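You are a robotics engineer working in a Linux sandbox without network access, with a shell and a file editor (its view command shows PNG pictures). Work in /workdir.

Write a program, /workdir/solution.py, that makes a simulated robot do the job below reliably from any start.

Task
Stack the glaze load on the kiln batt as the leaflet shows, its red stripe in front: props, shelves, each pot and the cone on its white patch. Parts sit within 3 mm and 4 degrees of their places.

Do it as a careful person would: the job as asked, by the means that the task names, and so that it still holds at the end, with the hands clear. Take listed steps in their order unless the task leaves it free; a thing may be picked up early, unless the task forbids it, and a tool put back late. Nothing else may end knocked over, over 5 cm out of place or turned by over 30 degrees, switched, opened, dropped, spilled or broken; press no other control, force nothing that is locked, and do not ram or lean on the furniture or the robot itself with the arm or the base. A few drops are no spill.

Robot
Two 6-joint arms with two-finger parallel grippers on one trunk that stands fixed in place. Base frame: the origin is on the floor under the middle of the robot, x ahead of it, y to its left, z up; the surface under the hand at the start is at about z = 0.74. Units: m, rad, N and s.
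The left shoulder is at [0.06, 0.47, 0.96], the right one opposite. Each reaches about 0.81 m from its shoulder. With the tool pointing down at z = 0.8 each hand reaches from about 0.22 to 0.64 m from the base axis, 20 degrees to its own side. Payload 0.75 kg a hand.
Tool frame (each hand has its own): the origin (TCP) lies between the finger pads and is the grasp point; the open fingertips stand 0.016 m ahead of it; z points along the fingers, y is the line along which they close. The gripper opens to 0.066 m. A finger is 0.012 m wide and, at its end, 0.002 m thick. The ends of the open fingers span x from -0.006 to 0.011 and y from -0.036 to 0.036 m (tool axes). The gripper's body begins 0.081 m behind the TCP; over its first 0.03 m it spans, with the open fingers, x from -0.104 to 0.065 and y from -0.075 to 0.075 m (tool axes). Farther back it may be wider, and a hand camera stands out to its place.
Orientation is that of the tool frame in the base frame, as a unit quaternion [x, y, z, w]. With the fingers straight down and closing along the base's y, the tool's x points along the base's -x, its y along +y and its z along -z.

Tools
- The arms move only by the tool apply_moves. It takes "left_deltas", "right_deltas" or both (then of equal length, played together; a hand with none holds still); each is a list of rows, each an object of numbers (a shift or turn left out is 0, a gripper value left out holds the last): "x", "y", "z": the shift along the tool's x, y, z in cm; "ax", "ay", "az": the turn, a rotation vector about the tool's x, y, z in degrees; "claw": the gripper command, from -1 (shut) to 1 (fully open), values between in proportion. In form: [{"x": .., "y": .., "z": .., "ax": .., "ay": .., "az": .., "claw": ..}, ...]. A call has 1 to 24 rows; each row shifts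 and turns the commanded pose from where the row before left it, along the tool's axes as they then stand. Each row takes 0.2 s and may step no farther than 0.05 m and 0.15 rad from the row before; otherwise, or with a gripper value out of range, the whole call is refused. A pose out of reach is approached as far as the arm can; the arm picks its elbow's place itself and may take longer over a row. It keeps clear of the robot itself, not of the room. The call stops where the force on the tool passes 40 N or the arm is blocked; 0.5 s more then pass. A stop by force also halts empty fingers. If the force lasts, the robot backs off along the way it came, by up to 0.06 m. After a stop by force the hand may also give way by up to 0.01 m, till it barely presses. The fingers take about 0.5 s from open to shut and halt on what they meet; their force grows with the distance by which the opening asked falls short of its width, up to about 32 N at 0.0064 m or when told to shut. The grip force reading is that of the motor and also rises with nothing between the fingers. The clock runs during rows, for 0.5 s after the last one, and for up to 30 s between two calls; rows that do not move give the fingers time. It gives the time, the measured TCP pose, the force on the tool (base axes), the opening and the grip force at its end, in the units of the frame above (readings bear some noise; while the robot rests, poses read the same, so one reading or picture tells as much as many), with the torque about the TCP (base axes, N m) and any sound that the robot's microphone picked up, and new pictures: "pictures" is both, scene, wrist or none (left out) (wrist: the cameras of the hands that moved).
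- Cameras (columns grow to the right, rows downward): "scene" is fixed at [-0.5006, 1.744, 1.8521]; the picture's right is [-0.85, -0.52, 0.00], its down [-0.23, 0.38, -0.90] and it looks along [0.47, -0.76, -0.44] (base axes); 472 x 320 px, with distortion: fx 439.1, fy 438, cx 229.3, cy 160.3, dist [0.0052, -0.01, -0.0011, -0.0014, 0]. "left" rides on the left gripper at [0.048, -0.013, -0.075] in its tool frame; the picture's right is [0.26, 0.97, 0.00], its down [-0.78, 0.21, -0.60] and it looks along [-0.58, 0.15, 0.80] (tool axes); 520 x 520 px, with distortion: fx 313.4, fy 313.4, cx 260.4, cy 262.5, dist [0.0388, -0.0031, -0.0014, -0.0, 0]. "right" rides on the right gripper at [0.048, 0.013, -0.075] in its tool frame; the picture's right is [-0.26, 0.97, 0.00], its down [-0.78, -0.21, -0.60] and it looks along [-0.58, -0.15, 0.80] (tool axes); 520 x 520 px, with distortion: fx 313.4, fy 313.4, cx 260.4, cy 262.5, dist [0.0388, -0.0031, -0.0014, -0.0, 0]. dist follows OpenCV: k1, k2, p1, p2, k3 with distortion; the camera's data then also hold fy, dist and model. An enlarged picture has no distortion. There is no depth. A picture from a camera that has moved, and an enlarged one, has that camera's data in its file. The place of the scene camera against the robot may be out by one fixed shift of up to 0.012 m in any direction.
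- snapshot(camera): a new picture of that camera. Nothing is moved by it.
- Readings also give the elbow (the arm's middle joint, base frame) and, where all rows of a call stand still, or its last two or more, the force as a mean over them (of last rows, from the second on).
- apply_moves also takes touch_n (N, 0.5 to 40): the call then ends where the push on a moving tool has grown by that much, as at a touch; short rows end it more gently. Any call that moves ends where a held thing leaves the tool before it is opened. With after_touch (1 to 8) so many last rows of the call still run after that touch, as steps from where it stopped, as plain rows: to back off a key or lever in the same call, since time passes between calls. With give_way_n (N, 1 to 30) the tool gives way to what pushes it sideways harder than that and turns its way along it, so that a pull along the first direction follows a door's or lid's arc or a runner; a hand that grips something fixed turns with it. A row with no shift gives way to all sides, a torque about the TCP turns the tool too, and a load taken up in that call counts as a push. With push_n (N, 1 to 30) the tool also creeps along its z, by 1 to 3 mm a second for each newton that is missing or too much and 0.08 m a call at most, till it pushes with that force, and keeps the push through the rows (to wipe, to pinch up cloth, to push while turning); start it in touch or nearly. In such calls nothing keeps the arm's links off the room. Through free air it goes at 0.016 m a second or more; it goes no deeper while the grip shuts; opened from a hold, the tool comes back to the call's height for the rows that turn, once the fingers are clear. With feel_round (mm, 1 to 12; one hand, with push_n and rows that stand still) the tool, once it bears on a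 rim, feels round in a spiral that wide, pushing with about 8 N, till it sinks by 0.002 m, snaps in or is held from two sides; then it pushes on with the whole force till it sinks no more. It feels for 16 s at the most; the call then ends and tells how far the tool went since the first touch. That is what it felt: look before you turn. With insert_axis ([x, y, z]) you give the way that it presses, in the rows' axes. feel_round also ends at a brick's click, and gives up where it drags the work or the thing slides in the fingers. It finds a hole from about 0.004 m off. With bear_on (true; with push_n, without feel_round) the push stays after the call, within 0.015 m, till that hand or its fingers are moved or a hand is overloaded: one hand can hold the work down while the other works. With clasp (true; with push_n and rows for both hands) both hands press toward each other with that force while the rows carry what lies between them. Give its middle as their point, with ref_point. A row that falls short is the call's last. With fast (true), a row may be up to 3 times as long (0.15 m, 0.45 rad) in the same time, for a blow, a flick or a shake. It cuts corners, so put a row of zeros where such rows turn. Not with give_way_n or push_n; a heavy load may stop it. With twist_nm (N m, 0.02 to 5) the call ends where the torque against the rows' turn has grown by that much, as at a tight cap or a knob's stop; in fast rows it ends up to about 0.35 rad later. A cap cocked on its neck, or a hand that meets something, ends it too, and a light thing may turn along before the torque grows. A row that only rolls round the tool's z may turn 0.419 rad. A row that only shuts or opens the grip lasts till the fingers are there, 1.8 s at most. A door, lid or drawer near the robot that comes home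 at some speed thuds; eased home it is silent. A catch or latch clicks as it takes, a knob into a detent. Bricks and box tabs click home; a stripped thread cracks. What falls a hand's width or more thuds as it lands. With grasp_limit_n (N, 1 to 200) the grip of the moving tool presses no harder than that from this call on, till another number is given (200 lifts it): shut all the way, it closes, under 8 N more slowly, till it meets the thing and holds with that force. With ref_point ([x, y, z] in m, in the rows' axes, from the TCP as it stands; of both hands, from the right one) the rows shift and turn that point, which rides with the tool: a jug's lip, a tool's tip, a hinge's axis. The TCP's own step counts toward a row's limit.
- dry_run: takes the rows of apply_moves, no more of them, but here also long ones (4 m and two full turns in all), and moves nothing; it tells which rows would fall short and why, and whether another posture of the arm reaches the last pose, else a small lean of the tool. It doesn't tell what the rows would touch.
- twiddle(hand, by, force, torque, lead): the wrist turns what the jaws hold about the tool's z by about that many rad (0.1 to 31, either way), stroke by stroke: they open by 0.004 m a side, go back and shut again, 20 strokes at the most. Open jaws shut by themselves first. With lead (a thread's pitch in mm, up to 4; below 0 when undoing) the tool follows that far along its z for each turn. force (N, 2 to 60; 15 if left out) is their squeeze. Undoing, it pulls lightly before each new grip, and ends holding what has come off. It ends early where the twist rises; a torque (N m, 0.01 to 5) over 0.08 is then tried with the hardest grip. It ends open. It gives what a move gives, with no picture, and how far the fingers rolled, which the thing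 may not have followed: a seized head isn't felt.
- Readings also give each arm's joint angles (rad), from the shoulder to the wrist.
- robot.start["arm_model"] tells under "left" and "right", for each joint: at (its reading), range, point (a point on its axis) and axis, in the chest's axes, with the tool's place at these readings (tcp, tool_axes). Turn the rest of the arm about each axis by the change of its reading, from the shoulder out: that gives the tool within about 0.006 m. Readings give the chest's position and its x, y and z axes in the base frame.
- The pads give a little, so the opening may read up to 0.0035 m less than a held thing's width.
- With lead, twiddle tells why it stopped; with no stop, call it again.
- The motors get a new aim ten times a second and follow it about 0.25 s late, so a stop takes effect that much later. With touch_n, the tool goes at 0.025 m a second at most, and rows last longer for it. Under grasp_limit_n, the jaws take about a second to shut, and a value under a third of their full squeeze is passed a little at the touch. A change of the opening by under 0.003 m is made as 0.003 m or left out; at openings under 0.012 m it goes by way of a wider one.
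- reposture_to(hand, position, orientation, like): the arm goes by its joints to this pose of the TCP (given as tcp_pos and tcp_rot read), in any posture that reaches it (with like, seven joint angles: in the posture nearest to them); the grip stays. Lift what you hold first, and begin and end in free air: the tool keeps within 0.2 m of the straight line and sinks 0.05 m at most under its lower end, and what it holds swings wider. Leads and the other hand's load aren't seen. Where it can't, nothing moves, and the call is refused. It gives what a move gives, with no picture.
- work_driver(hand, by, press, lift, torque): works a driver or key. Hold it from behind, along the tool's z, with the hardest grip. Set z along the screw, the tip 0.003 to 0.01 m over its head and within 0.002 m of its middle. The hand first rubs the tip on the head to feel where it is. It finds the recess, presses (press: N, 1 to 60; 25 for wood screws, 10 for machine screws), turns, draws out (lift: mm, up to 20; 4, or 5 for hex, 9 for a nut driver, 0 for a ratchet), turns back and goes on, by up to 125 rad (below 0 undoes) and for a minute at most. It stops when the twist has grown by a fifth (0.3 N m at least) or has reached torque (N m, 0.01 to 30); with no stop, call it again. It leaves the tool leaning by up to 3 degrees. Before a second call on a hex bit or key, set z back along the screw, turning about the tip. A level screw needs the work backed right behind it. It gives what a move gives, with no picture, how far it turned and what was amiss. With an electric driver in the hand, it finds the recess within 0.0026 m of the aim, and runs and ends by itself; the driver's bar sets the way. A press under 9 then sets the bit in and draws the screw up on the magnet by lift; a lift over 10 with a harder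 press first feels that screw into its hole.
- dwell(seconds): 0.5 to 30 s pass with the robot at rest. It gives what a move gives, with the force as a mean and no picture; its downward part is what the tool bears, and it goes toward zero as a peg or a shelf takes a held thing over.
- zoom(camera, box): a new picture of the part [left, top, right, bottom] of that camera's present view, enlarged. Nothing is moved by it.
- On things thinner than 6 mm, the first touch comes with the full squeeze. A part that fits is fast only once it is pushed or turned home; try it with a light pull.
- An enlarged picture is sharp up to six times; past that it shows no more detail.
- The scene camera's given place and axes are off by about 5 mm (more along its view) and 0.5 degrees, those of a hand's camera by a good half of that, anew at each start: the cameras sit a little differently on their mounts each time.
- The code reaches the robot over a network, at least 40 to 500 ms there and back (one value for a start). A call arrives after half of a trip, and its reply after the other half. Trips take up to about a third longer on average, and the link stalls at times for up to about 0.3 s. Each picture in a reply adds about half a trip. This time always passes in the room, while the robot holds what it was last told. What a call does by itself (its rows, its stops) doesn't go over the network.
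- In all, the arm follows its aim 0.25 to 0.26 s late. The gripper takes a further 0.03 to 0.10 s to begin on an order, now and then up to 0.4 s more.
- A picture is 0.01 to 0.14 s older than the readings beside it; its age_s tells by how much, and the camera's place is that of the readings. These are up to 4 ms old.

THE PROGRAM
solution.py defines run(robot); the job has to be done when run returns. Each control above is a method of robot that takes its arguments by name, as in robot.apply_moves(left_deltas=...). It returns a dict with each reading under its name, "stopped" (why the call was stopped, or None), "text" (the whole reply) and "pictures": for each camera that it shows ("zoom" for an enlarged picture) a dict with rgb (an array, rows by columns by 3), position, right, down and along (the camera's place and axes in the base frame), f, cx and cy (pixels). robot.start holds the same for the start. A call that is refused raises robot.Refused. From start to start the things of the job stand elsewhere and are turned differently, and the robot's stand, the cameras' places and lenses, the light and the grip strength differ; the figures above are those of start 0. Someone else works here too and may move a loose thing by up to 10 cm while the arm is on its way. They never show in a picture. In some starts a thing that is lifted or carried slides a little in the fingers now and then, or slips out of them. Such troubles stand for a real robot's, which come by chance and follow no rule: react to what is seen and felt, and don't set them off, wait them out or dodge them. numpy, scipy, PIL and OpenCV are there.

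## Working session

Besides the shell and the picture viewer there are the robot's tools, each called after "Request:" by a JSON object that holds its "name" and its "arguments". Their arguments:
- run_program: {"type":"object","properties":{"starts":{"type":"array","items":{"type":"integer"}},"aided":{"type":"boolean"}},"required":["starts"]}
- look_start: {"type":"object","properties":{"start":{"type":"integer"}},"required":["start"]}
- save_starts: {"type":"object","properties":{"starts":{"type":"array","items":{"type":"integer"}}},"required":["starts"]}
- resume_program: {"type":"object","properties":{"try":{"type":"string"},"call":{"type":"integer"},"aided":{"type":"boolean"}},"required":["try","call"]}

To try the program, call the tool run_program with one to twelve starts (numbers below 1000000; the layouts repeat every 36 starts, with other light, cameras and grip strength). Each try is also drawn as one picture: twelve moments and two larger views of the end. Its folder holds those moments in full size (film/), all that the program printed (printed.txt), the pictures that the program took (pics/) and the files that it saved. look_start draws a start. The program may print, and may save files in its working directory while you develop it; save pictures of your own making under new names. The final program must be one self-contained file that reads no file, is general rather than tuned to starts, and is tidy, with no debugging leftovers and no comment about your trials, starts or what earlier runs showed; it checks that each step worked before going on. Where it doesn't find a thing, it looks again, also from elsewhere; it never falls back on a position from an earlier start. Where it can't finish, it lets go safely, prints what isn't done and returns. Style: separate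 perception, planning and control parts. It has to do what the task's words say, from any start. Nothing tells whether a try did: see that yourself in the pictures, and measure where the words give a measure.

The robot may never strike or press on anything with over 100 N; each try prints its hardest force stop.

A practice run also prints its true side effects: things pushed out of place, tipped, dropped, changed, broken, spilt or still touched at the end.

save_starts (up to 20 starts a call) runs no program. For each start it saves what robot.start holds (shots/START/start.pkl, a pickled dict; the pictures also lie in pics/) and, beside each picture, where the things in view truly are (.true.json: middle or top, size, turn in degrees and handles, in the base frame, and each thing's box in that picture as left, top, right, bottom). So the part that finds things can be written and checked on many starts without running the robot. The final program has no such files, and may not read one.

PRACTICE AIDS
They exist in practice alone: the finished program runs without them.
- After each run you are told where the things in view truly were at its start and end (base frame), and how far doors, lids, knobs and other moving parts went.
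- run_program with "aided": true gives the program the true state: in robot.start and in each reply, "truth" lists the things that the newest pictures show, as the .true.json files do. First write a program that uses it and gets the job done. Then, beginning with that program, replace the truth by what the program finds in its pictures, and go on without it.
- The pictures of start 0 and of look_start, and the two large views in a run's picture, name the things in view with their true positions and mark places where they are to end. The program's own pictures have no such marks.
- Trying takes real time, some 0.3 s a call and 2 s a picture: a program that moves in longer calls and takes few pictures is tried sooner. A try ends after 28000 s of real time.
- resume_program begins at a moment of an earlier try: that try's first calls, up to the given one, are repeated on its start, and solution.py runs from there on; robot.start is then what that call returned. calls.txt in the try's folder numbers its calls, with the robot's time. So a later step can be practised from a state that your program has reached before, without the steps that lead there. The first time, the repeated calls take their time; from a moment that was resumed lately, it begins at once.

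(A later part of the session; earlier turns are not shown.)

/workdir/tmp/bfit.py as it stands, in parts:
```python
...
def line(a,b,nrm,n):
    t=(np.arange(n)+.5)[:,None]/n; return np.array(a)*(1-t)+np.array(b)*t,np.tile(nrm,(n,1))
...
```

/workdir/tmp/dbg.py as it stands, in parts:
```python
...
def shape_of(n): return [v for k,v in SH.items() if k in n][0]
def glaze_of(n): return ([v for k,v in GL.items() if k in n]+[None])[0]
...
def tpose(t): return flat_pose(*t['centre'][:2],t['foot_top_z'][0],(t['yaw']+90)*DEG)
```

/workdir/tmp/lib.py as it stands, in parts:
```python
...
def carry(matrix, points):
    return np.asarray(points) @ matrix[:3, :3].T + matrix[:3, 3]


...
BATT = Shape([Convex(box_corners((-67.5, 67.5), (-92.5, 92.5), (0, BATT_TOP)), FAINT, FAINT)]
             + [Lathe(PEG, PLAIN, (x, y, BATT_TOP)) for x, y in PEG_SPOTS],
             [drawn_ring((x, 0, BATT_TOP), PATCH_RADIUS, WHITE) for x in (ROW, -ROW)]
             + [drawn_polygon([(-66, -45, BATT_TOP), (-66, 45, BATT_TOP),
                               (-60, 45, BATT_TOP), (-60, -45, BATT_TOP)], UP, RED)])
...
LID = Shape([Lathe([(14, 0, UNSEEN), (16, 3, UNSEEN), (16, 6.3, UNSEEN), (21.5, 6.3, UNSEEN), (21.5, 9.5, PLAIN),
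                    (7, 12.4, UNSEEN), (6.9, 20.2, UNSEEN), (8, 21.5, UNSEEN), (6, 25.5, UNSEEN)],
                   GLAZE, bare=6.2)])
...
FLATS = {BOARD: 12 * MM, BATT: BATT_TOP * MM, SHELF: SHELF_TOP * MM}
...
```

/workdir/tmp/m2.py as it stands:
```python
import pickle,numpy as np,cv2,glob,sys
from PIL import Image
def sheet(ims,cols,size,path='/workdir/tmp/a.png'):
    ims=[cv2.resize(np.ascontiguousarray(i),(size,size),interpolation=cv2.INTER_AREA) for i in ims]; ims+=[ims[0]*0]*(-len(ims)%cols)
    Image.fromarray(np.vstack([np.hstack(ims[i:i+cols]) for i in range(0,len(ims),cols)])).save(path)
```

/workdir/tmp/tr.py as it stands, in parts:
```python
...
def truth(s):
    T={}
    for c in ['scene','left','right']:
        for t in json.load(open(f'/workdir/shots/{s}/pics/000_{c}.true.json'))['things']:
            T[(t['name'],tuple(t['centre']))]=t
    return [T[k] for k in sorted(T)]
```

```bash
cd /workdir; cat src/40_eyes.py; cat tmp/arm_exp.py tmp/exp11.py
```

```text
@dataclass
class Guess:
    """A pose that a thing may have, how sure that is, and how well pictures bear it out."""
    pose: np.ndarray
    spread: np.ndarray
    score: float = 0.0


def upright_guess(placed, shift=8 * MM, spin=20 * DEG):
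    return Guess(placed, spread_of(placed, (shift, shift, 0.3 * MM), 0.15 * DEG, spin))


def loose_guess(shape, placed):
    spread = spread_of(placed, (8 * MM, 8 * MM, 3 * MM), 10 * DEG, 15 * DEG, shape.middle)
    return Guess(placed, spread)


def is_upright(placed):
    return tilt_of(placed) < 4 * DEG


def square_grid(radius, step):
    line = np.arange(-round(radius / step), round(radius / step) + 1) * step
    return np.array(box_corners(line, line, [0.0]))


class Eyes:
    """Finds the things in views and keeps the belief up to date."""

    AREA = np.stack(np.meshgrid(np.arange(0.19, 0.80, 3 * MM), np.arange(-0.69, 0.69, 3 * MM), indexing="ij"), -1)
    GOOD = 0.42

    def __init__(self, belief):
        self.belief = belief
        self.wood = {}

    # ---- following what is known

    def calibrate_fingers(self, view):
        tips = self.belief.tips[view.hand]
        return self.track(view, tips, reaches=(30, 20, 10, 5, 3, 2), good=0.3)

    def shows(self, view, thing, placed):
        """Is the thing, at this pose in the camera's frame, in the picture and near enough to measure?"""
        middle = carry(placed, thing.shape.middle)
        border = -0.5 * thing.shape.radius / max(middle[2], 0.02) * view.focal[0]
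        return 0.02 < middle[2] < 0.55 and view.within(view.project(middle), border)

    def measure(self, view, thing, reaches=(8, 5, 3, 2, 2)):
        self.belief.turn_to(view)
        expected = self.belief.seen_from(view, thing)
        return self.belief.fitter(view, thing, expected).fit(
            expected, self.belief.spread_in(view, thing), reaches=reaches)

    def track(self, view, thing, reaches=(8, 5, 3, 2, 2), good=GOOD):
        """Measure a thing near its expected pose; the result counts only if it fits the belief."""
        fit = self.measure(view, thing, reaches)
        if fit.expected < 20 or fit.share < good:
            return None
        miss = to_twist(inverse(self.belief.seen_from(view, thing)) @ fit.pose)
        if miss @ np.linalg.solve(self.belief.spread_in(view, thing), miss) > 40:
            return None
        self.belief.accept(view, thing, fit)
        return fit

    def track_all(self, view, without=()):
        """Follow every known thing that the view shows, the best landmarks first."""
        fits = {}
        for thing in self.belief.standing():
            if thing not in without and thing.shape is not BOARD and is_upright(thing.pose) \
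                    and self.shows(view, thing, self.belief.seen_from(view, thing)):
                fits[thing] = self.track(view, thing, good=0.5)
        return fits

    # ---- where something might be

    def learn_wood(self, views):
        for hand in HANDS:
            near = [view.smooth[:300:6, ::6][view.lit[:300:6, ::6]] for view in views if view.hand == hand]
            if near:
                self.wood[hand] = np.median(tints(np.vstack(near)), axis=0)
        for view in views:
            view.wood = self.wood[view.hand]

    def in_range(self, points):
        """Is a place on the part of the table that the load can be on?"""
        gaps = [np.linalg.norm(points[..., :2] - arm.kinematics.shoulder[:2], axis=-1)
                for arm in self.belief.arms.values()]
        return (np.minimum(*gaps) < 0.78) & (points[..., 0] < 0.78)

    def spots(self, view, colour, height, radius, hidden=()):
        """Places at about this height where the view shows a blob of a colour, with their strengths."""
        into_camera = inverse(self.belief.camera(view))
        usable = view.lit.astype(np.uint8)
        for thing in hidden:
            seen = carry(into_camera @ thing.pose, thing.shape.skin)
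            if seen[:, 2].min() > 0.02:
                cv2.fillConvexPoly(usable, cv2.convexHull(view.project(seen).astype(np.int32)), 0)
        ground = np.dstack([self.AREA, np.full(self.AREA.shape[:2], height)])
        seen = carry(into_camera, ground)
        pixels = view.project(seen).astype(np.float32)
        layers = np.dstack([view.likeness(colour), usable]).astype(np.float32)
        value, valid = cv2.split(cv2.remap(layers, pixels, None, cv2.INTER_NEAREST))
        valid *= (seen[..., 2] > 0.03) & (seen[..., 2] < 0.6)

        def mean(width):
            sigma = width / (3 * MM)
            return cv2.GaussianBlur(value * valid, (0, 0), sigma) / (cv2.GaussianBlur(valid, (0, 0), sigma) + 0.1)

        strength = (mean(0.6 * radius) - mean(1.3 * radius)) * valid
        peaks = (strength == cv2.dilate(strength, np.ones((9, 9)))) & (strength > 0.05)
        peaks[peaks] = self.in_range(ground[peaks])
        return sorted(zip(strength[peaks], ground[peaks]), key=lambda spot: -spot[0])[:14]

    def seeds(self, thing, views):
        """The likeliest places of a round thing, each with the view that shows it best."""
        hidden = [other for other in self.belief.standing() if other is not thing and other.shape is not BOARD
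                  and not (thing.glaze and other.shape in FLATS)]
        height = TABLE_Z + 0.01 + thing.shape.height / 2
        found = []
        for view in views:
            eye = self.belief.camera(view)[:3, 3]
            found += [(strength / max(np.linalg.norm(point - eye), 0.25) ** 2, point, view)
                      for strength, point in self.spots(view, thing.glaze, height, thing.shape.radius, hidden)]
        seeds = []
        for _, point, view in sorted(found, key=lambda spot: -spot[0]):
            if sum(np.linalg.norm(point - other) < 0.025 for other, _ in seeds) < 1:
                seeds.append((point, view))

        def promise(seed):
            guesses = self.postures(thing, *seed, tilts=RESTING_TILTS[thing.shape][:1], headings=6, spins=1)
            return max(self.slide(thing, guess, seed[1], 0.016).score for guess in guesses)

        return sorted(seeds[:5 if thing.glaze else 40], key=promise, reverse=True)

    def patch_pairs(self, view, gap):
        """Middles and directions of pairs of white patches that lie this far apart."""
        points = [point for strength, point in self.spots(view, "white", TABLE_Z + 0.022, 0.019) if strength > 0.14]
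        return [((first + second) / 2, np.arctan2(*(second - first)[1::-1]))
                for first, second in itertools.combinations(points, 2)
                if abs(np.linalg.norm(second - first) / gap - 1) < 0.2]

    def postures(self, thing, point, view, tilts=None, headings=16, spins=None, ceiling=np.inf):
        """The ways in which a round thing may stand, lean or lie with its middle on the ray through a point."""
        shape, eye = thing.shape, self.belief.camera(view)[:3, 3]
        spins = spins or (4 if shape is CONE else 1)

        def on_ray(rotation, height, share=0.5):
            middle = eye + (point - eye) * (height - eye[2]) / (point[2] - eye[2])
            return pose(middle - rotation @ (UP * shape.height * share), rotation)

        def angles(count):
            return np.arange(count) * 2 * np.pi / count

        brightest = 0.7 if shape is PROP else 0.5
        around = point + np.vstack([np.zeros(3), spokes(8) * (shape.radius + 0.012)])
        guesses = [upright_guess(on_ray(turn("z", spin), level + shape.height * brightest, brightest))
                   for level in set(self.belief.floor(around, ceiling)) for spin in angles(4 * spins - 3)]
        for tilt in tilts or (27, *RESTING_TILTS[shape]):
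            for heading in angles({27: headings // 2, 180: 1}.get(tilt, headings)):
                rotation = turn("z", heading) @ turn("y", tilt * DEG)
                height = carry(self.belief.rested(thing, on_ray(rotation, point[2]), ceiling), shape.middle)[2]
                guesses += [loose_guess(shape, on_ray(rotation @ turn("z", spin), height)) for spin in angles(spins)]
        return guesses

    # ---- which guess is right

    def slide(self, thing, guess, view, radius):
        """Slide a guess over the ground to where the view's edges agree with it best."""
        into_camera = inverse(self.belief.camera(view))
        placed = into_camera @ guess.pose
        shifts = square_grid(radius, max(placed[2, 3] * 2.5 / view.focal[0], radius / 16))
        scores = self.belief.fitter(view, thing, placed).scan(placed, shifts @ into_camera[:3, :3].T)
        return Guess(shifted(guess.pose, shifts[scores.argmax()]), guess.spread, scores.max())

    def weigh(self, thing, guess, views, reaches=(8, 5, 3, 2, 2)):
        """Fit a guess in some views, one after the other, without touching the belief."""
        placed, spread, matched, expected = guess.pose, guess.spread, 0.0, 12.0
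        for view in views:
            camera = self.belief.camera(view)
            seen = inverse(camera) @ placed
            unsure = self.belief.camera_spread(view, seen)
            fit = self.belief.fitter(view, thing, seen).fit(seen, spread + unsure, reaches=reaches)
            matched, expected = matched + fit.matched, expected + fit.expected
            gain = spread @ np.linalg.solve(np.eye(6) + fit.information @ (spread + unsure), fit.information)
            step = spread @ np.linalg.solve(spread + unsure, to_twist(inverse(seen) @ fit.pose))
            placed, spread = placed @ from_twist(step), spread - gain @ spread + 0.02 * guess.spread
        return Guess(placed, guess.spread, matched / expected)

    def clearest(self, thing, placed, views, count):
        """The views that show most of a thing at this pose, and largest."""
        def clearness(view):
            seen = inverse(self.belief.camera(view)) @ placed
            if not self.shows(view, thing, seen):
                return 0
            return len(self.belief.fitter(view, thing, seen).expected_edges(seen)[0]) / np.linalg.norm(seen[:3, 3])

        ranked = sorted(((clearness(view), view) for view in views), key=lambda pair: -pair[0])
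        return [view for value, view in ranked[:count] if value > 0.3 * ranked[0][0] and value > 0]

    def plausible(self, thing, guess):
        """Does the thing rest on something, and stay out of the others?"""
        middle = carry(guess.pose, thing.shape.middle)
        if not self.in_range(middle):
            return False
        for other in self.belief.standing():
            if other is not thing and other.shape not in FLATS and thing.shape not in FLATS:
                if other.shape.distance(carry(inverse(other.pose), middle)) < 0.3 * thing.shape.radius:
                    return False
        if not is_upright(guess.pose):
            return abs(self.belief.rested(thing, guess.pose, middle[2])[2, 3] - guess.pose[2, 3]) < 9 * MM
        levels = self.belief.floor(middle + square_grid(5 * MM, 5 * MM), guess.pose[2, 3] + 0.02, thing)
        return np.abs(levels - guess.pose[2, 3]).min() < 3 * MM

    def best_of(self, thing, guesses, views, radius):
        """The guess that the views bear out best; standing upright wins a close call."""
        slid = sorted((self.slide(thing, guess, views[0], radius) for guess in guesses), key=lambda g: -g.score)
        finalists = [g for g in slid if is_upright(g.pose)][:3] + [g for g in slid if not is_upright(g.pose)][:4]
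        best = Guess(None, None)
        for guess in finalists:
            upright = is_upright(guess.pose)
            guess = self.weigh(thing, guess, views)
            if not upright:
                guess = self.weigh(thing, loose_guess(thing.shape, guess.pose), views, (4, 3, 2))
                guess.score -= 0.04 if tilt_of(guess.pose) > 8 * DEG else 0.15
            if guess.score > best.score and self.plausible(thing, guess):
                best = guess
        return best

    def adopt(self, thing, guess, views):
        self.belief.put(thing, guess.pose, guess.spread)
        for view in views:
            self.track(view, thing, good=0.35)

    # ---- finding things

    def recognise(self, thing, point, view, views):
        guesses = self.postures(thing, point, view)
        chosen = self.clearest(thing, guesses[0].pose, views, 3)
        return self.best_of(thing, guesses, chosen, 0.02) if chosen else Guess(None, None)

    def find_round(self, things, views):
        """Look for things of one kind. Returns the places that are worth a closer look if some aren't found."""
        missing, doubtful = list(things), []
        for point, view in self.seeds(missing[0], views)[:2 + 3 * len(things)]:
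            guess = self.recognise(missing[0], point, view, views)
            if guess.score > 0.52:
                thing = missing.pop(0)
                self.adopt(thing, guess, self.clearest(thing, guess.pose, views, 4))
                if not missing:
                    return []
            else:
                doubtful.append((guess.score, point))
        return [point for _, point in sorted(doubtful, key=lambda pair: -pair[0])]

    def find_flat(self, thing, views):
        """Look for the batt or a shelf by its two white patches."""
        gap, yaws = (2 * ROW, (0, np.pi)) if thing.shape is BATT else (2 * PATCH_SIDE, (np.pi / 2,))
        taken = [other.pose[:2, 3] for other in self.belief.standing()
                 if other is not thing and other.shape in (BATT, SHELF)]
        best, best_view = Guess(None, None, 0.5), None
        for view in views:
            for middle, direction in self.patch_pairs(view, gap * MM):
                if any(np.linalg.norm(middle[:2] - place) < 0.05 for place in taken):
                    continue
                for yaw in yaws:
                    placed = flat_pose(*middle[:2], TABLE_Z + 0.008, wrap(direction + yaw, 2 * np.pi / len(yaws) * len(yaws)))
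                    guess = Guess(placed, spread_of(placed, (0.01, 0.01, 0.006), 2 * DEG, 8 * DEG))
                    guess = self.weigh(thing, guess, [view], (14, 10, 7, 5, 3, 2, 2))
                    if guess.score > best.score:
                        best, best_view = guess, view
        return best, best_view

    def find_board(self, board, views):
        """Sweep the ware board's outline over the table, first front to back, then sideways."""
        placed = flat_pose(0.575, 0.05, TABLE_Z)
        for axis, span, yaws in ((0, 0.14, np.arange(-8, 8.1, 1.0)), (1, 0.3, [0.0]), (0, 0.01, np.arange(-1, 1.1, 0.5))):
            shifts = np.outer(np.arange(-span, span, 2 * MM), np.eye(3)[axis])
            trials = [placed @ flat_pose(0, 0, 0, yaw * DEG) for yaw in yaws]
            scores = np.zeros((len(trials), len(shifts)))
            for view in views:
                into_camera = inverse(self.belief.camera(view))
                for row, trial in enumerate(trials):
                    fitter = EdgeFitter(view, BOARD, None, [])
                    scores[row] += fitter.scan(into_camera @ trial, shifts @ into_camera[:3, :3].T, False)
            row, column = np.unravel_index(scores.argmax(), scores.shape)
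< truncated lines 289-407 >
...(points[4] - points[2])
        self.hand = np.linalg.norm(np.array(model["tcp"]) - points[4])

    def frames(self, angles):
        """The tool's pose, with a point on each joint's axis and the axes themselves."""
        base = turn("z", angles[0])
        elbow = self.shoulder + base @ turn("y", angles[1] + self.crank)[:, 2] * self.upper
        fore = base @ turn("y", angles[1] + angles[2])
        wrist = elbow + fore[:, 2] * self.fore
        rolled = fore @ turn("z", angles[3])
        tool = rolled @ turn("y", angles[4]) @ turn("z", angles[5])
        points = np.array([self.shoulder, self.shoulder, elbow, wrist, wrist, wrist])
        axes = np.array([UP, base[:, 1], base[:, 1], fore[:, 2], rolled[:, 1], tool[:, 2]])
        return pose(wrist + tool[:, 2] * self.hand, tool), points, axes

    def forward(self, angles):
        return self.frames(angles)[0]

    def jacobian(self, angles, point=None):
        """Shift of a point on the tool and turn of the tool (base axes) for each joint."""
        tool, points, axes = self.frames(angles)
        point = tool[:3, 3] if point is None else point
        return np.vstack([np.cross(axes, point - points).T, axes.T])

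    def solve(self, tool):
        """Joint angles with the elbow up, or None where the wrist can't get there."""
        wrist = tool[:3, 3] - tool[:3, 2] * self.hand - self.shoulder
        span = np.linalg.norm(wrist)
        cosine = (span ** 2 - self.upper ** 2 - self.fore ** 2) / (2 * self.upper * self.fore)
        if abs(cosine) > 1:
            return None
        bend = np.arccos(cosine)
        rise = np.arctan2(self.fore * np.sin(bend), self.upper + self.fore * cosine)
        base = np.arctan2(wrist[1], wrist[0])
        shoulder = np.arccos(wrist[2] / span) - rise - self.crank
        elbow = bend + self.crank
        rest = (turn("z", base) @ turn("y", shoulder + elbow)).T @ tool[:3, :3]
        return np.array([base, shoulder, elbow, np.arctan2(rest[1, 2], rest[0, 2]),
                         np.arccos(np.clip(rest[2, 2], -1, 1)),
                         np.arctan2(rest[2, 1], -rest[2, 0])])

    def margin(self, angles):
        """How far the joints stay from their limits; below zero the posture is no good."""
        return -1.0 if angles is None else min((angles - self.LOW).min(), (self.HIGH - angles).min())

    def read(self, reply, hand):
        """Motor angles from a reply, sharpened by the finer reading of the tool's place."""
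        angles = np.array(reply[f"{hand}_joint angles"])[self.joints] * self.signs
        jacobian = self.jacobian(angles)[:3] / (0.1 * MM)
        miss = (reply[f"{hand}_tcp_pos"] - self.forward(angles)[:3, 3]) / (0.1 * MM)
        return angles + np.linalg.solve(jacobian.T @ jacobian + np.eye(6) / 0.0006 ** 2,
                                        jacobian.T @ miss)
import pickle
LOG=[]
class Arm:
    LAG=np.array([[-.25,-.25,-.8,-.3,-.3,-.3],[.25,1.6,.6,.3,.5,.4]])*DEG
    def __init__(s,robot,h):
        s.robot=robot;s.hand=h;st=robot.start
        s.k=Kinematics(st['arm_model'][h],np.array(st['chest position'])); s.q=s.k.read(st,h); s.c=s.q.copy()
    def send(s,cs,tag,still=0,pic=False):
        rows=[];c0=s.c;q0=s.q
        for c in cs:
            a=s.c; n=1
            while True:
                P=[s.k.forward(a+(c-a)*i/n) for i in range(n+1)]
                D=[to_twist(inverse(P[i])@P[i+1]) for i in range(n)]
                if max(np.linalg.norm(d[:3])/.048 for d in D)<1 and max(np.linalg.norm(d[3:])/.145 for d in D)<1: break
                n+=1
            rows+=[dict(zip(('x','y','z','ax','ay','az'),np.r_[d[:3]*100,d[3:]/DEG].tolist())) for d in D]; s.c=c
        rows+=[{}]*still
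        while rows:
            r=s.robot.apply_moves(**{s.hand+'_deltas':rows[:24]},pictures='wrist' if pic and len(rows)<=24 else 'none'); rows=rows[24:]
        if r['stopped'] or 'reach' in r['text']: print(r['stopped'],[l for l in r['text'].split('\n') if 'reach' in l])
        s.q=s.k.read(r,s.hand); s.r=r
        LOG.append(dict(h=s.hand,tag=tag,c0=c0,q0=q0,c=s.c.copy(),q=s.q.copy(),r=r))
    def follow(s,qs,tag,**kw):
        cs=[];c=s.c.copy();q=s.q
        for g in qs:
            e=g-q; c=np.where(e>.1*DEG,g-s.LAG[0],np.where(e<-.1*DEG,g-s.LAG[1],c)); q=np.where(abs(e)>.1*DEG,g,q); cs.append(c)
        s.send(cs,tag,**kw); LOG[-1]['g']=qs[-1]
"""Stack the glaze load on the kiln batt as its leaflet shows.

The file has five parts: geometry, the things of the job, perception, planning and control.
Lengths are in metres, angles in radians, and poses are 4 x 4 matrices.
"""
import itertools
from dataclasses import dataclass, field

import cv2
import numpy as np
from scipy import ndimage
from scipy.spatial.transform import Rotation

MM = 0.001
DEG = np.pi / 180
UP = np.array([0.0, 0.0, 1.0])
HANDS = ("left", "right")


# ======================================================================================
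# Geometry
# ======================================================================================

def pose(position=(0, 0, 0), rotation=None):
    matrix = np.eye(4)
    matrix[:3, 3] = position
    if rotation is not None:
        matrix[:3, :3] = rotation
    return matrix


def turn(axis, angle):
    """Rotation about the axis "x", "y" or "z"."""
    c, s = np.cos(angle), np.sin(angle)
    rows = {"x": [[1, 0, 0], [0, c, -s], [0, s, c]],
            "y": [[c, 0, s], [0, 1, 0], [-s, 0, c]],
            "z": [[c, -s, 0], [s, c, 0], [0, 0, 1]]}
    return np.array(rows[axis], float)


def flat_pose(x, y, z, yaw=0.0):
    return pose((x, y, z), turn("z", yaw))


def inverse(matrix):
    rotation = matrix[:3, :3].T
    return pose(-rotation @ matrix[:3, 3], rotation)


def carry(matrix, points):
    return np.asarray(points) @ matrix[:3, :3].T + matrix[:3, 3]


def shifted(matrix, shift):
    return pose(matrix[:3, 3] + shift, matrix[:3, :3])


def from_twist(twist):
    """Pose from a shift and a rotation vector."""
    return pose(twist[:3], cv2.Rodrigues(np.array(twist[3:], float))[0])


def to_twist(matrix):
    return np.r_[matrix[:3, 3], Rotation.from_matrix(matrix[:3, :3]).as_rotvec()]


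def adjoint(matrix):
    """Takes a small twist from the pose's own frame to its parent's frame."""
    rotation, out = matrix[:3, :3], np.zeros((6, 6))
    out[:3, :3] = out[3:, 3:] = rotation
    out[:3, 3:] = np.cross(matrix[:3, 3], rotation.T).T
    return out


def blend(first, second, share):
    return first @ from_twist(share * to_twist(inverse(first) @ second))


def unit(vectors):
    return vectors / np.maximum(np.linalg.norm(vectors, axis=-1, keepdims=True), 1e-12)


def wrap(angle, period=2 * np.pi):
    return (angle + period / 2) % period - period / 2


def yaw_of(matrix):
    return np.arctan2(matrix[1, 0], matrix[0, 0])


def tilt_of(matrix):
    return np.arccos(np.clip(matrix[2, 2], -1, 1))


def tool_rotation(heading, lean=0.0):
    """Fingers down, then leant so that they point toward the heading; they close level."""
    return turn("z", heading) @ turn("y", np.pi - lean)


class Kinematics:
    """One arm: a base turn, a shoulder, an elbow and a spherical wrist."""

    LOW = np.array([-1.3, -1.2, 0.36, -1.9, 0.22, -2.85])
    HIGH = np.array([1.3, 1.20, 2.70, 1.9, 2.12, 2.85])

    def __init__(self, model, chest):
        joints = [0, 1, 3, 4, 5, 6]
        points, axes = np.array(model["point"])[joints], np.array(model["axis"])[joints]
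        mirror = np.sign(axes[0, 2])
        self.signs = np.array([mirror, 1, 1, mirror, 1, mirror])
        self.joints = joints
        self.shoulder = points[1] + chest
        upper = points[2] - points[1]
        self.upper = np.linalg.norm(upper)
        self.crank = np.arccos(upper[2] / self.upper) - model["at"][1]
        self.fore = np.linalg.norm(points[4] - points[2])
        self.hand = np.linalg.norm(np.array(model["tcp"]) - points[4])

    def frames(self, angles):
        """The tool's pose, with a point on each joint's axis and the axes themselves."""
        base = turn("z", angles[0])
        elbow = self.shoulder + base @ turn("y", angles[1] + self.crank)[:, 2] * self.upper
        fore = base @ turn("y", angles[1] + angles[2])
        wrist = elbow + fore[:, 2] * self.fore
        rolled = fore @ turn("z", angles[3])
        tool = rolled @ turn("y", angles[4]) @ turn("z", angles[5])
        points = np.array([self.shoulder, self.shoulder, elbow, wrist, wrist, wrist])
        axes = np.array([UP, base[:, 1], base[:, 1], fore[:, 2], rolled[:, 1], tool[:, 2]])
        return pose(wrist + tool[:, 2] * self.hand, tool), points, axes

    def forward(self, angles):
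        return self.frames(angles)[0]

    def jacobian(self, angles, point=None):
        """Shift of a point on the tool and turn of the tool (base axes) for each joint."""
        tool, points, axes = self.frames(angles)
        point = tool[:3, 3] if point is None else point
        return np.vstack([np.cross(axes, point - points).T, axes.T])

    def solve(self, tool):
        """Joint angles with the elbow up, or None where the wrist can't get there."""
        wrist = tool[:3, 3] - tool[:3, 2] * self.hand - self.shoulder
        span = np.linalg.norm(wrist)
        cosine = (span ** 2 - self.upper ** 2 - self.fore ** 2) / (2 * self.upper * self.fore)
        if abs(cosine) > 1:
            return None
        bend = np.arccos(cosine)
        rise = np.arctan2(self.fore * np.sin(bend), self.upper + self.fore * cosine)
        base = np.arctan2(wrist[1], wrist[0])
        shoulder = np.arccos(wrist[2] / span) - rise - self.crank
        elbow = bend + self.crank
        rest = (turn("z", base) @ turn("y", shoulder + elbow)).T @ tool[:3, :3]
        return np.array([base, shoulder, elbow, np.arctan2(rest[1, 2], rest[0, 2]),
                         np.arccos(np.clip(rest[2, 2], -1, 1)),
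                         np.arctan2(rest[2, 1], -rest[2, 0])])

    def margin(self, angles):
        """How far the joints stay from their limits; below zero the posture is no good."""
        return -1.0 if angles is None else min((angles - self.LOW).min(), (self.HIGH - angles).min())

    def read(self, reply, hand):
        """Motor angles from a reply, sharpened by the finer reading of the tool's place."""
        angles = np.array(reply[f"{hand}_joint angles"])[self.joints] * self.signs
        jacobian = self.jacobian(angles)[:3] / (0.1 * MM)
        miss = (reply[f"{hand}_tcp_pos"] - self.forward(angles)[:3, 3]) / (0.1 * MM)
        return angles + np.linalg.solve(jacobian.T @ jacobian + np.eye(6) / 0.0006 ** 2,
                                        jacobian.T @ miss)
import pickle
LOG=[]
class Arm:
    LAG=np.array([[-.25,-.25,-.8,-.3,-.3,-.3],[.25,1.6,.6,.3,.5,.4]])*DEG
    def __init__(s,robot,h):
        s.robot=robot;s.hand=h;st=robot.start
        s.k=Kinematics(st['arm_model'][h],np.array(st['chest position'])); s.q=s.k.read(st,h); s.c=s.q.copy()
    def send(s,cs,tag,still=0,pic=False):
        rows=[];c0=s.c;q0=s.q
        for c in cs:
            a=s.c; n=1
            while True:
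                P=[s.k.forward(a+(c-a)*i/n) for i in range(n+1)]
                D=[to_twist(inverse(P[i])@P[i+1]) for i in range(n)]
                if max(np.linalg.norm(d[:3])/.048 for d in D)<1 and max(np.linalg.norm(d[3:])/.145 for d in D)<1: break
                n+=1
            rows+=[dict(zip(('x','y','z','ax','ay','az'),np.r_[d[:3]*100,d[3:]/DEG].tolist())) for d in D]; s.c=c
        rows+=[{}]*still
        while rows:
            r=s.robot.apply_moves(**{s.hand+'_deltas':rows[:24]},pictures='wrist' if pic and len(rows)<=24 else 'none'); rows=rows[24:]
        if r['stopped'] or 'reach' in r['text']: print(r['stopped'],[l for l in r['text'].split('\n') if 'reach' in l])
        s.q=s.k.read(r,s.hand); s.r=r
        LOG.append(dict(h=s.hand,tag=tag,c0=c0,q0=q0,c=s.c.copy(),q=s.q.copy(),r=r))
    def follow(s,qs,tag,**kw):
        cs=[];c=s.c.copy();q=s.q
        for g in qs:
            e=g-q; c=np.where(e>.1*DEG,g-s.LAG[0],np.where(e<-.1*DEG,g-s.LAG[1],c)); q=np.where(abs(e)>.1*DEG,g,q); cs.append(c)
        s.send(cs,tag,**kw); LOG[-1]['g']=qs[-1]
def run(robot):
    A={h:Arm(robot,h) for h in HANDS}; PICS=[]; TR={}
    def note(r):
        for t in r.get('truth',[]): TR[t['name']+(str(t['centre']) if 'prop' in t['name'] or 'shelf' in t['name'] else '')]=t
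    note(robot.start)
    def go(h,T,tag,pic=True):
        a=A[h]; q=a.k.solve(T)
        if a.k.margin(q)<0: print('cannot',tag); return False
        a.follow([q],tag,pic=pic,still=1)
        if pic: PICS.append((h,tag,a.r)); note(a.r)
        return True
    def zoom(h,tgt,size,tag):
        pc=A[h].r['pictures'][h]; v=tgt-pc['position']; z=v@pc['along']; u=np.array([v@pc['right'],v@pc['down']])/z*313.4+260
        hw=max(44,size/2/z*313+22)
        r=robot.zoom(camera=h,box=[int(max(0,u[0]-hw)),int(max(0,u[1]-hw)),int(min(520,u[0]+hw)),int(min(520,u[1]+hw))]); PICS.append((h,'z'+tag,dict(A[h].r,pictures=r['pictures'])))
    def aim(h,tgt,head,lean,dist):
        R=tool_rotation(head,lean); return pose(np.array(tgt)-R@(np.array([-.58,.15 if h=='left' else -.15,.8])*dist+[.048,-.013 if h=='left' else .013,-.075]),R)
    def park(h): sg=1 if h=='left' else -1; go(h,pose([.30,.55*sg,1.02],tool_rotation(.3*sg)),'park',False)
    def up(h): a=A[h]; a.follow([a.q+[0,-.25,0,0,0,0]],'up')
    park('left'); h='right'
    for t in list(TR.values()):
        c=np.array(t['centre'])
        if not any(k in t['name'] for k in('cup','pot','cone','blue')): continue
        d=c-A[h].k.shoulder; hd=np.arctan2(d[1],d[0])
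        for ln,dist,dh in((-20,.21,0),(25,.22,.5),(25,.22,-.5)):
            T=aim(h,c,hd+dh,ln*DEG,dist); T[2,3]=max(T[2,3],.86)
            if go(h,T,t['name']): zoom(h,c,max(t['size'])*1.1,t['name'])
    up(h); park(h); h='left'
    lf=[t for t in TR.values() if 'leaf' in t['name']]; print(lf)
    go(h,pose([.62,.27,.93],tool_rotation(-.2,35*DEG)),'leaf'); go(h,pose([.68,.2,.88],tool_rotation(-.1,40*DEG)),'leaf')
    go(h,pose([.45,.3,1.0],tool_rotation(-.3,0)),'x',False)
    B=np.array([t['centre'] for t in TR.values() if 'batt' in t['name']][0])
    a=A[h]; robot.apply_moves(left_deltas=[{'claw':-1},{},{}])
    P=B+[.09,.04,0]; R=tool_rotation(-.5,20*DEG)
    go(h,pose([P[0],P[1],.85],R),'x',False)
    def rep(tag): 
        T=a.k.forward(a.q); C=a.k.forward(a.c); print(tag,T[:3,3].round(4),((T-C)[:3,3]*1e3).round(1),a.r['left_wrist_force'],a.r['stopped'])
    P=B+[.10,.05,0]
    for z in np.arange(.80,.735,-.008):
        a.follow([a.k.solve(pose([P[0],P[1],z],R))],'d',still=1); rep('down')
        if a.k.forward(a.q)[2,3]>z+.004: break
    z=a.k.forward(a.q)[2,3]+.003
    for dx in np.arange(0,.26,.02):
        a.follow([a.k.solve(pose([P[0]-dx,P[1]-dx*.1,z-(.006 if dx>.17 else 0)],R))],'d',still=1,pic=True); rep('pull'); PICS.append((h,'pull',a.r))
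    up(h); park(h)
    pickle.dump((robot.start,PICS,list(TR.values())),open('log.pkl','wb'))
```

```bash
cd /workdir; cat tmp/dbg.py tmp/t3.py tmp/t4.py tmp/tr.py
```

```text
import sys; sys.path.insert(0,'/workdir/tmp')
from lib import *
from m2 import sheet
import pickle,time
np.set_printoptions(suppress=True,linewidth=200,precision=2)
def given(p):
    R=Rotation.from_matrix(np.array([p['right'],p['down'],p['along']]).T).as_matrix(); return pose(p['position'],R)
def overlay(f,placed,img=None,scale=1,reach=2,crop=None):
    im=cv2.resize(f.view.rgb,None,fx=scale,fy=scale,interpolation=cv2.INTER_CUBIC) if img is None else img
    pts,k,px,n=f.expected_edges(placed)
    if len(px):
        o,c=f.search(px,n,k,reach)
        for p,oo,cc in zip(px,o,c):
            cv2.circle(im,tuple((((p+.5)*scale-.5)*8).round().astype(int).tolist()),8,(0,255,0) if cc>.4 and abs(oo)<1.2 else (255,0,0),-1,shift=3)
    if crop and len(px):
        c=((px.min(0)+px.max(0))/2*scale).astype(int); r=int(np.ptp(px,axis=0).max()*scale*crop/2)+8
        im=cv2.copyMakeBorder(im,r,r,r,r,0)[c[1]:c[1]+2*r,c[0]:c[0]+2*r]
    return im
GL=dict(green='green',pink='pink',blue='blue',yellow='yellow',purple='purple',lid='purple',cone='orange')
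SH=dict(cup=CUP,vase=VASE,lid=LID,pot=INK_POT,cone=CONE,prop=PROP,shelf=SHELF,batt=BATT,board=BOARD)
def shape_of(n): return [v for k,v in SH.items() if k in n][0]
def glaze_of(n): return ([v for k,v in GL.items() if k in n]+[None])[0]
from tr import truth
def load(s,run='010'):
    S,L,T=pickle.load(open(f'/workdir/runs/{run}_start{s}/log.pkl','rb'))
    K={h:Kinematics(S['arm_model'][h],np.array(S['chest position'])) for h in HANDS}
    V=[]
    for h,tag,r in [(h,'start',S) for h in HANDS]+L:
        if h in r['pictures']: v=View(r['pictures'][h],h,K[h].read(r,h),r[h+'_gripper_width']); v.tag=tag; V.append(v)
    return S,V
def tpose(t): return flat_pose(*t['centre'][:2],t['foot_top_z'][0],(t['yaw']+90)*DEG)
from dbg import *
def make():
    return [Thing('board',BOARD),Thing('batt',BATT),Thing('shelf',SHELF),Thing('shelf',SHELF)]+[Thing(n,shape_of(n),glaze_of(n)) for n in('green cup','pink cup','blue vase','yellow vase','purple pot','lid','cone','prop','prop','prop','prop')]
def report(th,s):
    T=[t for t in truth(s) if 'leaf' not in t['name']]; o=[]
    for x in th:
        if x.pose is None: o.append(x.name+':MISSING'); continue
        c=carry(x.pose,x.shape.middle); cand=[t for t in T if all(w in t['name'] for w in x.name.split())]
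        if not cand: continue
        t=min(cand,key=lambda t:np.linalg.norm(c-t['centre'])); e=(c-t['centre'])*1e3; dt=tilt_of(x.pose)/DEG-t['tilt']
        dy=wrap(yaw_of(x.pose)-(t['yaw']+90)*DEG,np.pi if x.name in('shelf','board') else 2*np.pi)/DEG if x.name in('cone','batt','shelf','board') and t['tilt']<5 else 0
        if np.linalg.norm(e[:2])>20 or abs(e[2])>2.5 or abs(dt)>4 or abs(dy)>3: o.append(f'{x.name}:{e.round(0)} tilt{dt:.0f} yaw{dy:.0f}')
    return o
SC=[]
_ad=Eyes.adopt
def ad(self,t,g,v): SC.append(f'{t.name[:3]}{g.score:.2f}'); _ad(self,t,g,v)
Eyes.adopt=ad
if __name__=='__main__':
  for s in [int(a) for a in sys.argv[1:]] or (4,6,8,9,11,13,22,24,30,33):
    S,V=load(s); th=make(); B=Belief(S,th); E=Eyes(B); t0=time.time(); SC.clear(); board,batt=th[:2]
    V=[v for v in V if not v.tag.startswith('near')]; E.learn_wood([v for v in V if v.tag=='survey'])
    for v in V: v.wood=E.wood[v.hand]
    for v in V[:2]: assert E.calibrate_fingers(v)
    sc=[]
    for v in [v for v in V if v.tag=='batt']:
        if batt.pose is None:
            g,_=E.find_flat(batt,[v]); W=flat_pose(*g.pose[:2,3],.752,yaw_of(g.pose)); B.put(batt,W,upright_guess(W,.03).spread)
        F=E.track(v,batt,good=.7)
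        if not F:
            g,_=E.find_flat(batt,[v])
            if g.pose is None: print('nobatt'); continue
            B.turn_to(v); X=B.seen_from(v,batt); F=B.fitter(v,batt,X).fit(X,B.spread_in(v,batt),inverse(B.camera(v))@g.pose); B.accept(v,batt,F)
        sc.append(round(float(F.share),2))
    V=[v for v in V if v.tag!='batt' or 1]
    t1=time.time(); bs=E.find_board(board,[v for v in V if v.tag=='survey']); t2=time.time()
    for x in th[2:4]:
        g,v=E.find_flat(x,V)
        if v: W=flat_pose(*g.pose[:2,3],.752,yaw_of(g.pose)); E.adopt(x,upright_guess(W),[v]+V)
    t3=time.time()
    for x in th[4:11]:
        d=E.find_round([x],V)
        if d: SC.append(str(d[0][:2].round(2)))
    t4=time.time(); d=E.find_round(th[11:],V); SC.append(str([p[:2].round(2).tolist() for p in d[:3]]))
    print(s,min(sc),'board %.2f'%bs,np.diff([t0,t1,t2,t3,t4,time.time()]).round(0),' '.join(SC[3:]),report(th,s),flush=True)
from t3 import *
def setup(s,names=None):
    S,V=load(s); th=make(); B=Belief(S,th); E=Eyes(B); board,batt=th[:2]
    E.learn_wood([v for v in V if v.tag=='survey'])
    for v in V: v.wood=E.wood[v.hand]
    for v in V[:2]: E.calibrate_fingers(v)
    for v in [v for v in V if v.tag=='batt']:
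        g,_=E.find_flat(batt,[v])
        if g.pose is None: continue
        if batt.pose is None: W=flat_pose(*g.pose[:2,3],.752,yaw_of(g.pose)); B.put(batt,W,upright_guess(W,.03).spread)
        B.turn_to(v); X=B.seen_from(v,batt); F=B.fitter(v,batt,X).fit(X,B.spread_in(v,batt),inverse(B.camera(v))@g.pose); B.accept(v,batt,F)
    N=V; V=[v for v in V if not v.tag.startswith('near')]
    E.find_board(board,[v for v in V if v.tag=='survey'])
    for x in th[2:4]:
        g,v=E.find_flat(x,V)
        if v: W=flat_pose(*g.pose[:2,3],.752,yaw_of(g.pose)); E.adopt(x,upright_guess(W),[v]+V)
    return th,B,E,V,N
if __name__=='__main__':
  ims=[]
  for s in(6,24):
    th,B,E,V,N=setup(s)
    for x in th[4:11]: E.find_round([x],V)
    sd=E.seeds(th[11],V); print([p[:2].round(2).tolist() for p,v in sd[:16]]); print([t['centre'][:2] for t in truth(s) if 'prop' in t['name']])
    for x in(th[7],th[9]):
        for v in E.clearest(x,x.pose,V,3):
            X=B.seen_from(v,x); f=B.fitter(v,x,X); ims.append(overlay(f,E.measure(v,x).pose,scale=4,crop=1.3)[::-1,::-1])
  sheet(ims,6,260)
import json,pickle,os
def truth(s):
    T={}
    for c in ['scene','left','right']:
        for t in json.load(open(f'/workdir/shots/{s}/pics/000_{c}.true.json'))['things']:
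            T[(t['name'],tuple(t['centre']))]=t
    return [T[k] for k in sorted(T)]
```

View /workdir/start0/pics/000_scene.png

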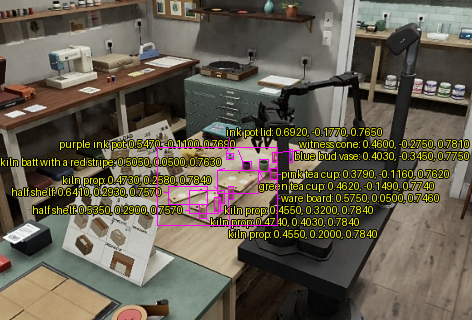

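```bash
cd /workdir; tail -5 src/40_eyes.py; cat tmp/m2.py; python3 -c "
import sys; sys.path.insert(0,'tmp')
from tr import truth
for t in truth(6): print(t)
" | cut -c1-330
cat > tmp/maps.py <<'E'
from dbg import *
COL=dict(green=(0,160,0),pink=(255,100,180),blue=(0,0,255),yellow=(220,200,0),purple=(130,0,180),orange=(255,120,0))
def px(p): return (int((0.55-p[1])*330),int((0.80-p[0])*330))
def draw(s):
    im=np.full((200,363,3),255,np.uint8)
    for t in truth(s):
        n=t['name']
        if 'leaf' in n: continue
        sh=shape_of(n); c=t['centre']
        if sh in FLATS:
            P=carry(tpose(t),sh.parts[0].corners); cv2.polylines(im,[cv2.convexHull(np.array([px(p) for p in P]))],True,(120,120,120))
            if sh is BATT: P=carry(tpose(t),[[-.063,-.045,0],[-.063,.045,0]]); cv2.line(im,px(P[0]),px(P[1]),(255,0,0),2)
        else:
            cv2.circle(im,px(c),int(sh.radius*330),COL.get(glaze_of(n),(0,0,0)),-1 if t['tilt']<5 and sh is not LID else 2)
    for y in(.47,-.47): cv2.circle(im,px((.06,y)),int(.575*330),(200,220,255))
    cv2.putText(im,str(s),(2,195),0,.6,(0,0,0),2); cv2.rectangle(im,(0,0),(362,199),(0,0,0))
    return im
ims=[draw(s) for s in range(36)]
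cv2.imwrite('/workdir/tmp/a.png',np.vstack([np.hstack(ims[i*5:i*5+5]+[np.zeros_like(ims[0])]*(5-len(ims[i*5:i*5+5]))) for i in range(8)])[:,:,::-1])
E
cd tmp; python3 maps.py
```

```text
                    scores[row] += fitter.scan(into_camera @ trial, shifts @ into_camera[:3, :3].T, False)
            row, column = np.unravel_index(scores.argmax(), scores.shape)
            placed = shifted(trials[row], shifts[column])
        self.adopt(board, upright_guess(placed, 3 * MM, 1 * DEG), [])
        return scores.max()
import pickle,numpy as np,cv2,glob,sys
from PIL import Image
def sheet(ims,cols,size,path='/workdir/tmp/a.png'):
    ims=[cv2.resize(np.ascontiguousarray(i),(size,size),interpolation=cv2.INTER_AREA) for i in ims]; ims+=[ims[0]*0]*(-len(ims)%cols)
    Image.fromarray(np.vstack([np.hstack(ims[i:i+cols]) for i in range(0,len(ims),cols)])).save(path)
{'name': 'blue bud vase', 'centre': [0.438, -0.425, 0.775], 'size': [0.043, 0.043, 0.07], 'yaw': 131.0, 'tilt': 0, 'foot_top_z': [0.74, 0.81], 'box': [8, 192, 76, 248]}
{'name': 'green tea cup', 'centre': [0.374, -0.147, 0.774], 'size': [0.052, 0.049, 0.044], 'yaw': -85.0, 'tilt': 0, 'foot_top_z': [0.752, 0.796], 'box': [257, 45, 326, 125]}
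{'name': 'half shelf', 'centre': [0.485, 0.24, 0.757], 'size': [0.186, 0.056, 0.01], 'yaw': -90.0, 'tilt': 0, 'foot_top_z': [0.752, 0.762]}
{'name': 'half shelf', 'centre': [0.596, 0.227, 0.757], 'size': [0.186, 0.056, 0.01], 'yaw': -81.0, 'tilt': 0, 'foot_top_z': [0.752, 0.762]}
{'name': 'ink pot lid', 'centre': [0.454, -0.229, 0.765], 'size': [0.043, 0.043, 0.026], 'yaw': -144.0, 'tilt': 0, 'foot_top_z': [0.752, 0.777], 'box': [204, 168, 246, 209]}
{'name': 'kiln batt with a red stripe', 'centre': [0.446, 0.021, 0.763], 'size': [0.186, 0.136, 0.022], 'yaw': -13.0, 'tilt': 0, 'foot_top_z': [0.752, 0.773], 'box': [396, -6, 528, 174]}
{'name': 'kiln prop', 'centre': [0.405, 0.15, 0.784], 'size': [0.028, 0.028, 0.064], 'yaw': -90.0, 'tilt': 0, 'foot_top_z': [0.752, 0.815]}
{'name': 'kiln prop', 'centre': [0.405, 0.21, 0.784], 'size': [0.028, 0.028, 0.064], 'yaw': -90.0, 'tilt': 0, 'foot_top_z': [0.752, 0.815]}
{'name': 'kiln prop', 'centre': [0.405, 0.27, 0.784], 'size': [0.028, 0.028, 0.064], 'yaw': -90.0, 'tilt': 0, 'foot_top_z': [0.752, 0.815]}
{'name': 'kiln prop', 'centre': [0.415, 0.434, 0.754], 'size': [0.028, 0.028, 0.064], 'yaw': -3.0, 'tilt': 89, 'foot_top_z': [0.735, 0.773]}
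{'name': 'pink tea cup', 'centre': [0.347, -0.232, 0.767], 'size': [0.052, 0.049, 0.044], 'yaw': 58.0, 'tilt': 20, 'foot_top_z': [0.734, 0.8], 'box': [137, 23, 213, 109]}
{'name': 'purple ink pot', 'centre': [0.496, -0.112, 0.769], 'size': [0.046, 0.045, 0.034], 'yaw': -3.0, 'tilt': 0, 'foot_top_z': [0.752, 0.786], 'box': [320, 179, 367, 230]}
{'name': 'ware board', 'centre': [0.525, 0.0, 0.746], 'size': [0.76, 0.31, 0.012], 'yaw': -90.0, 'tilt': 0, 'foot_top_z': [0.74, 0.752], 'box': [50, 30, 430, 342]}
{'name': 'witness cone', 'centre': [0.425, -0.311, 0.781], 'size': [0.028, 0.028, 0.058], 'yaw': 103.0, 'tilt': 0, 'foot_top_z': [0.752, 0.81], 'box': [126, 164, 157, 201]}
{'name': 'yellow bud vase', 'centre': [0.522, -0.462, 0.761], 'size': [0.043, 0.043, 0.07], 'yaw': -6.0, 'tilt': 90, 'foot_top_z': [0.737, 0.786]}
```

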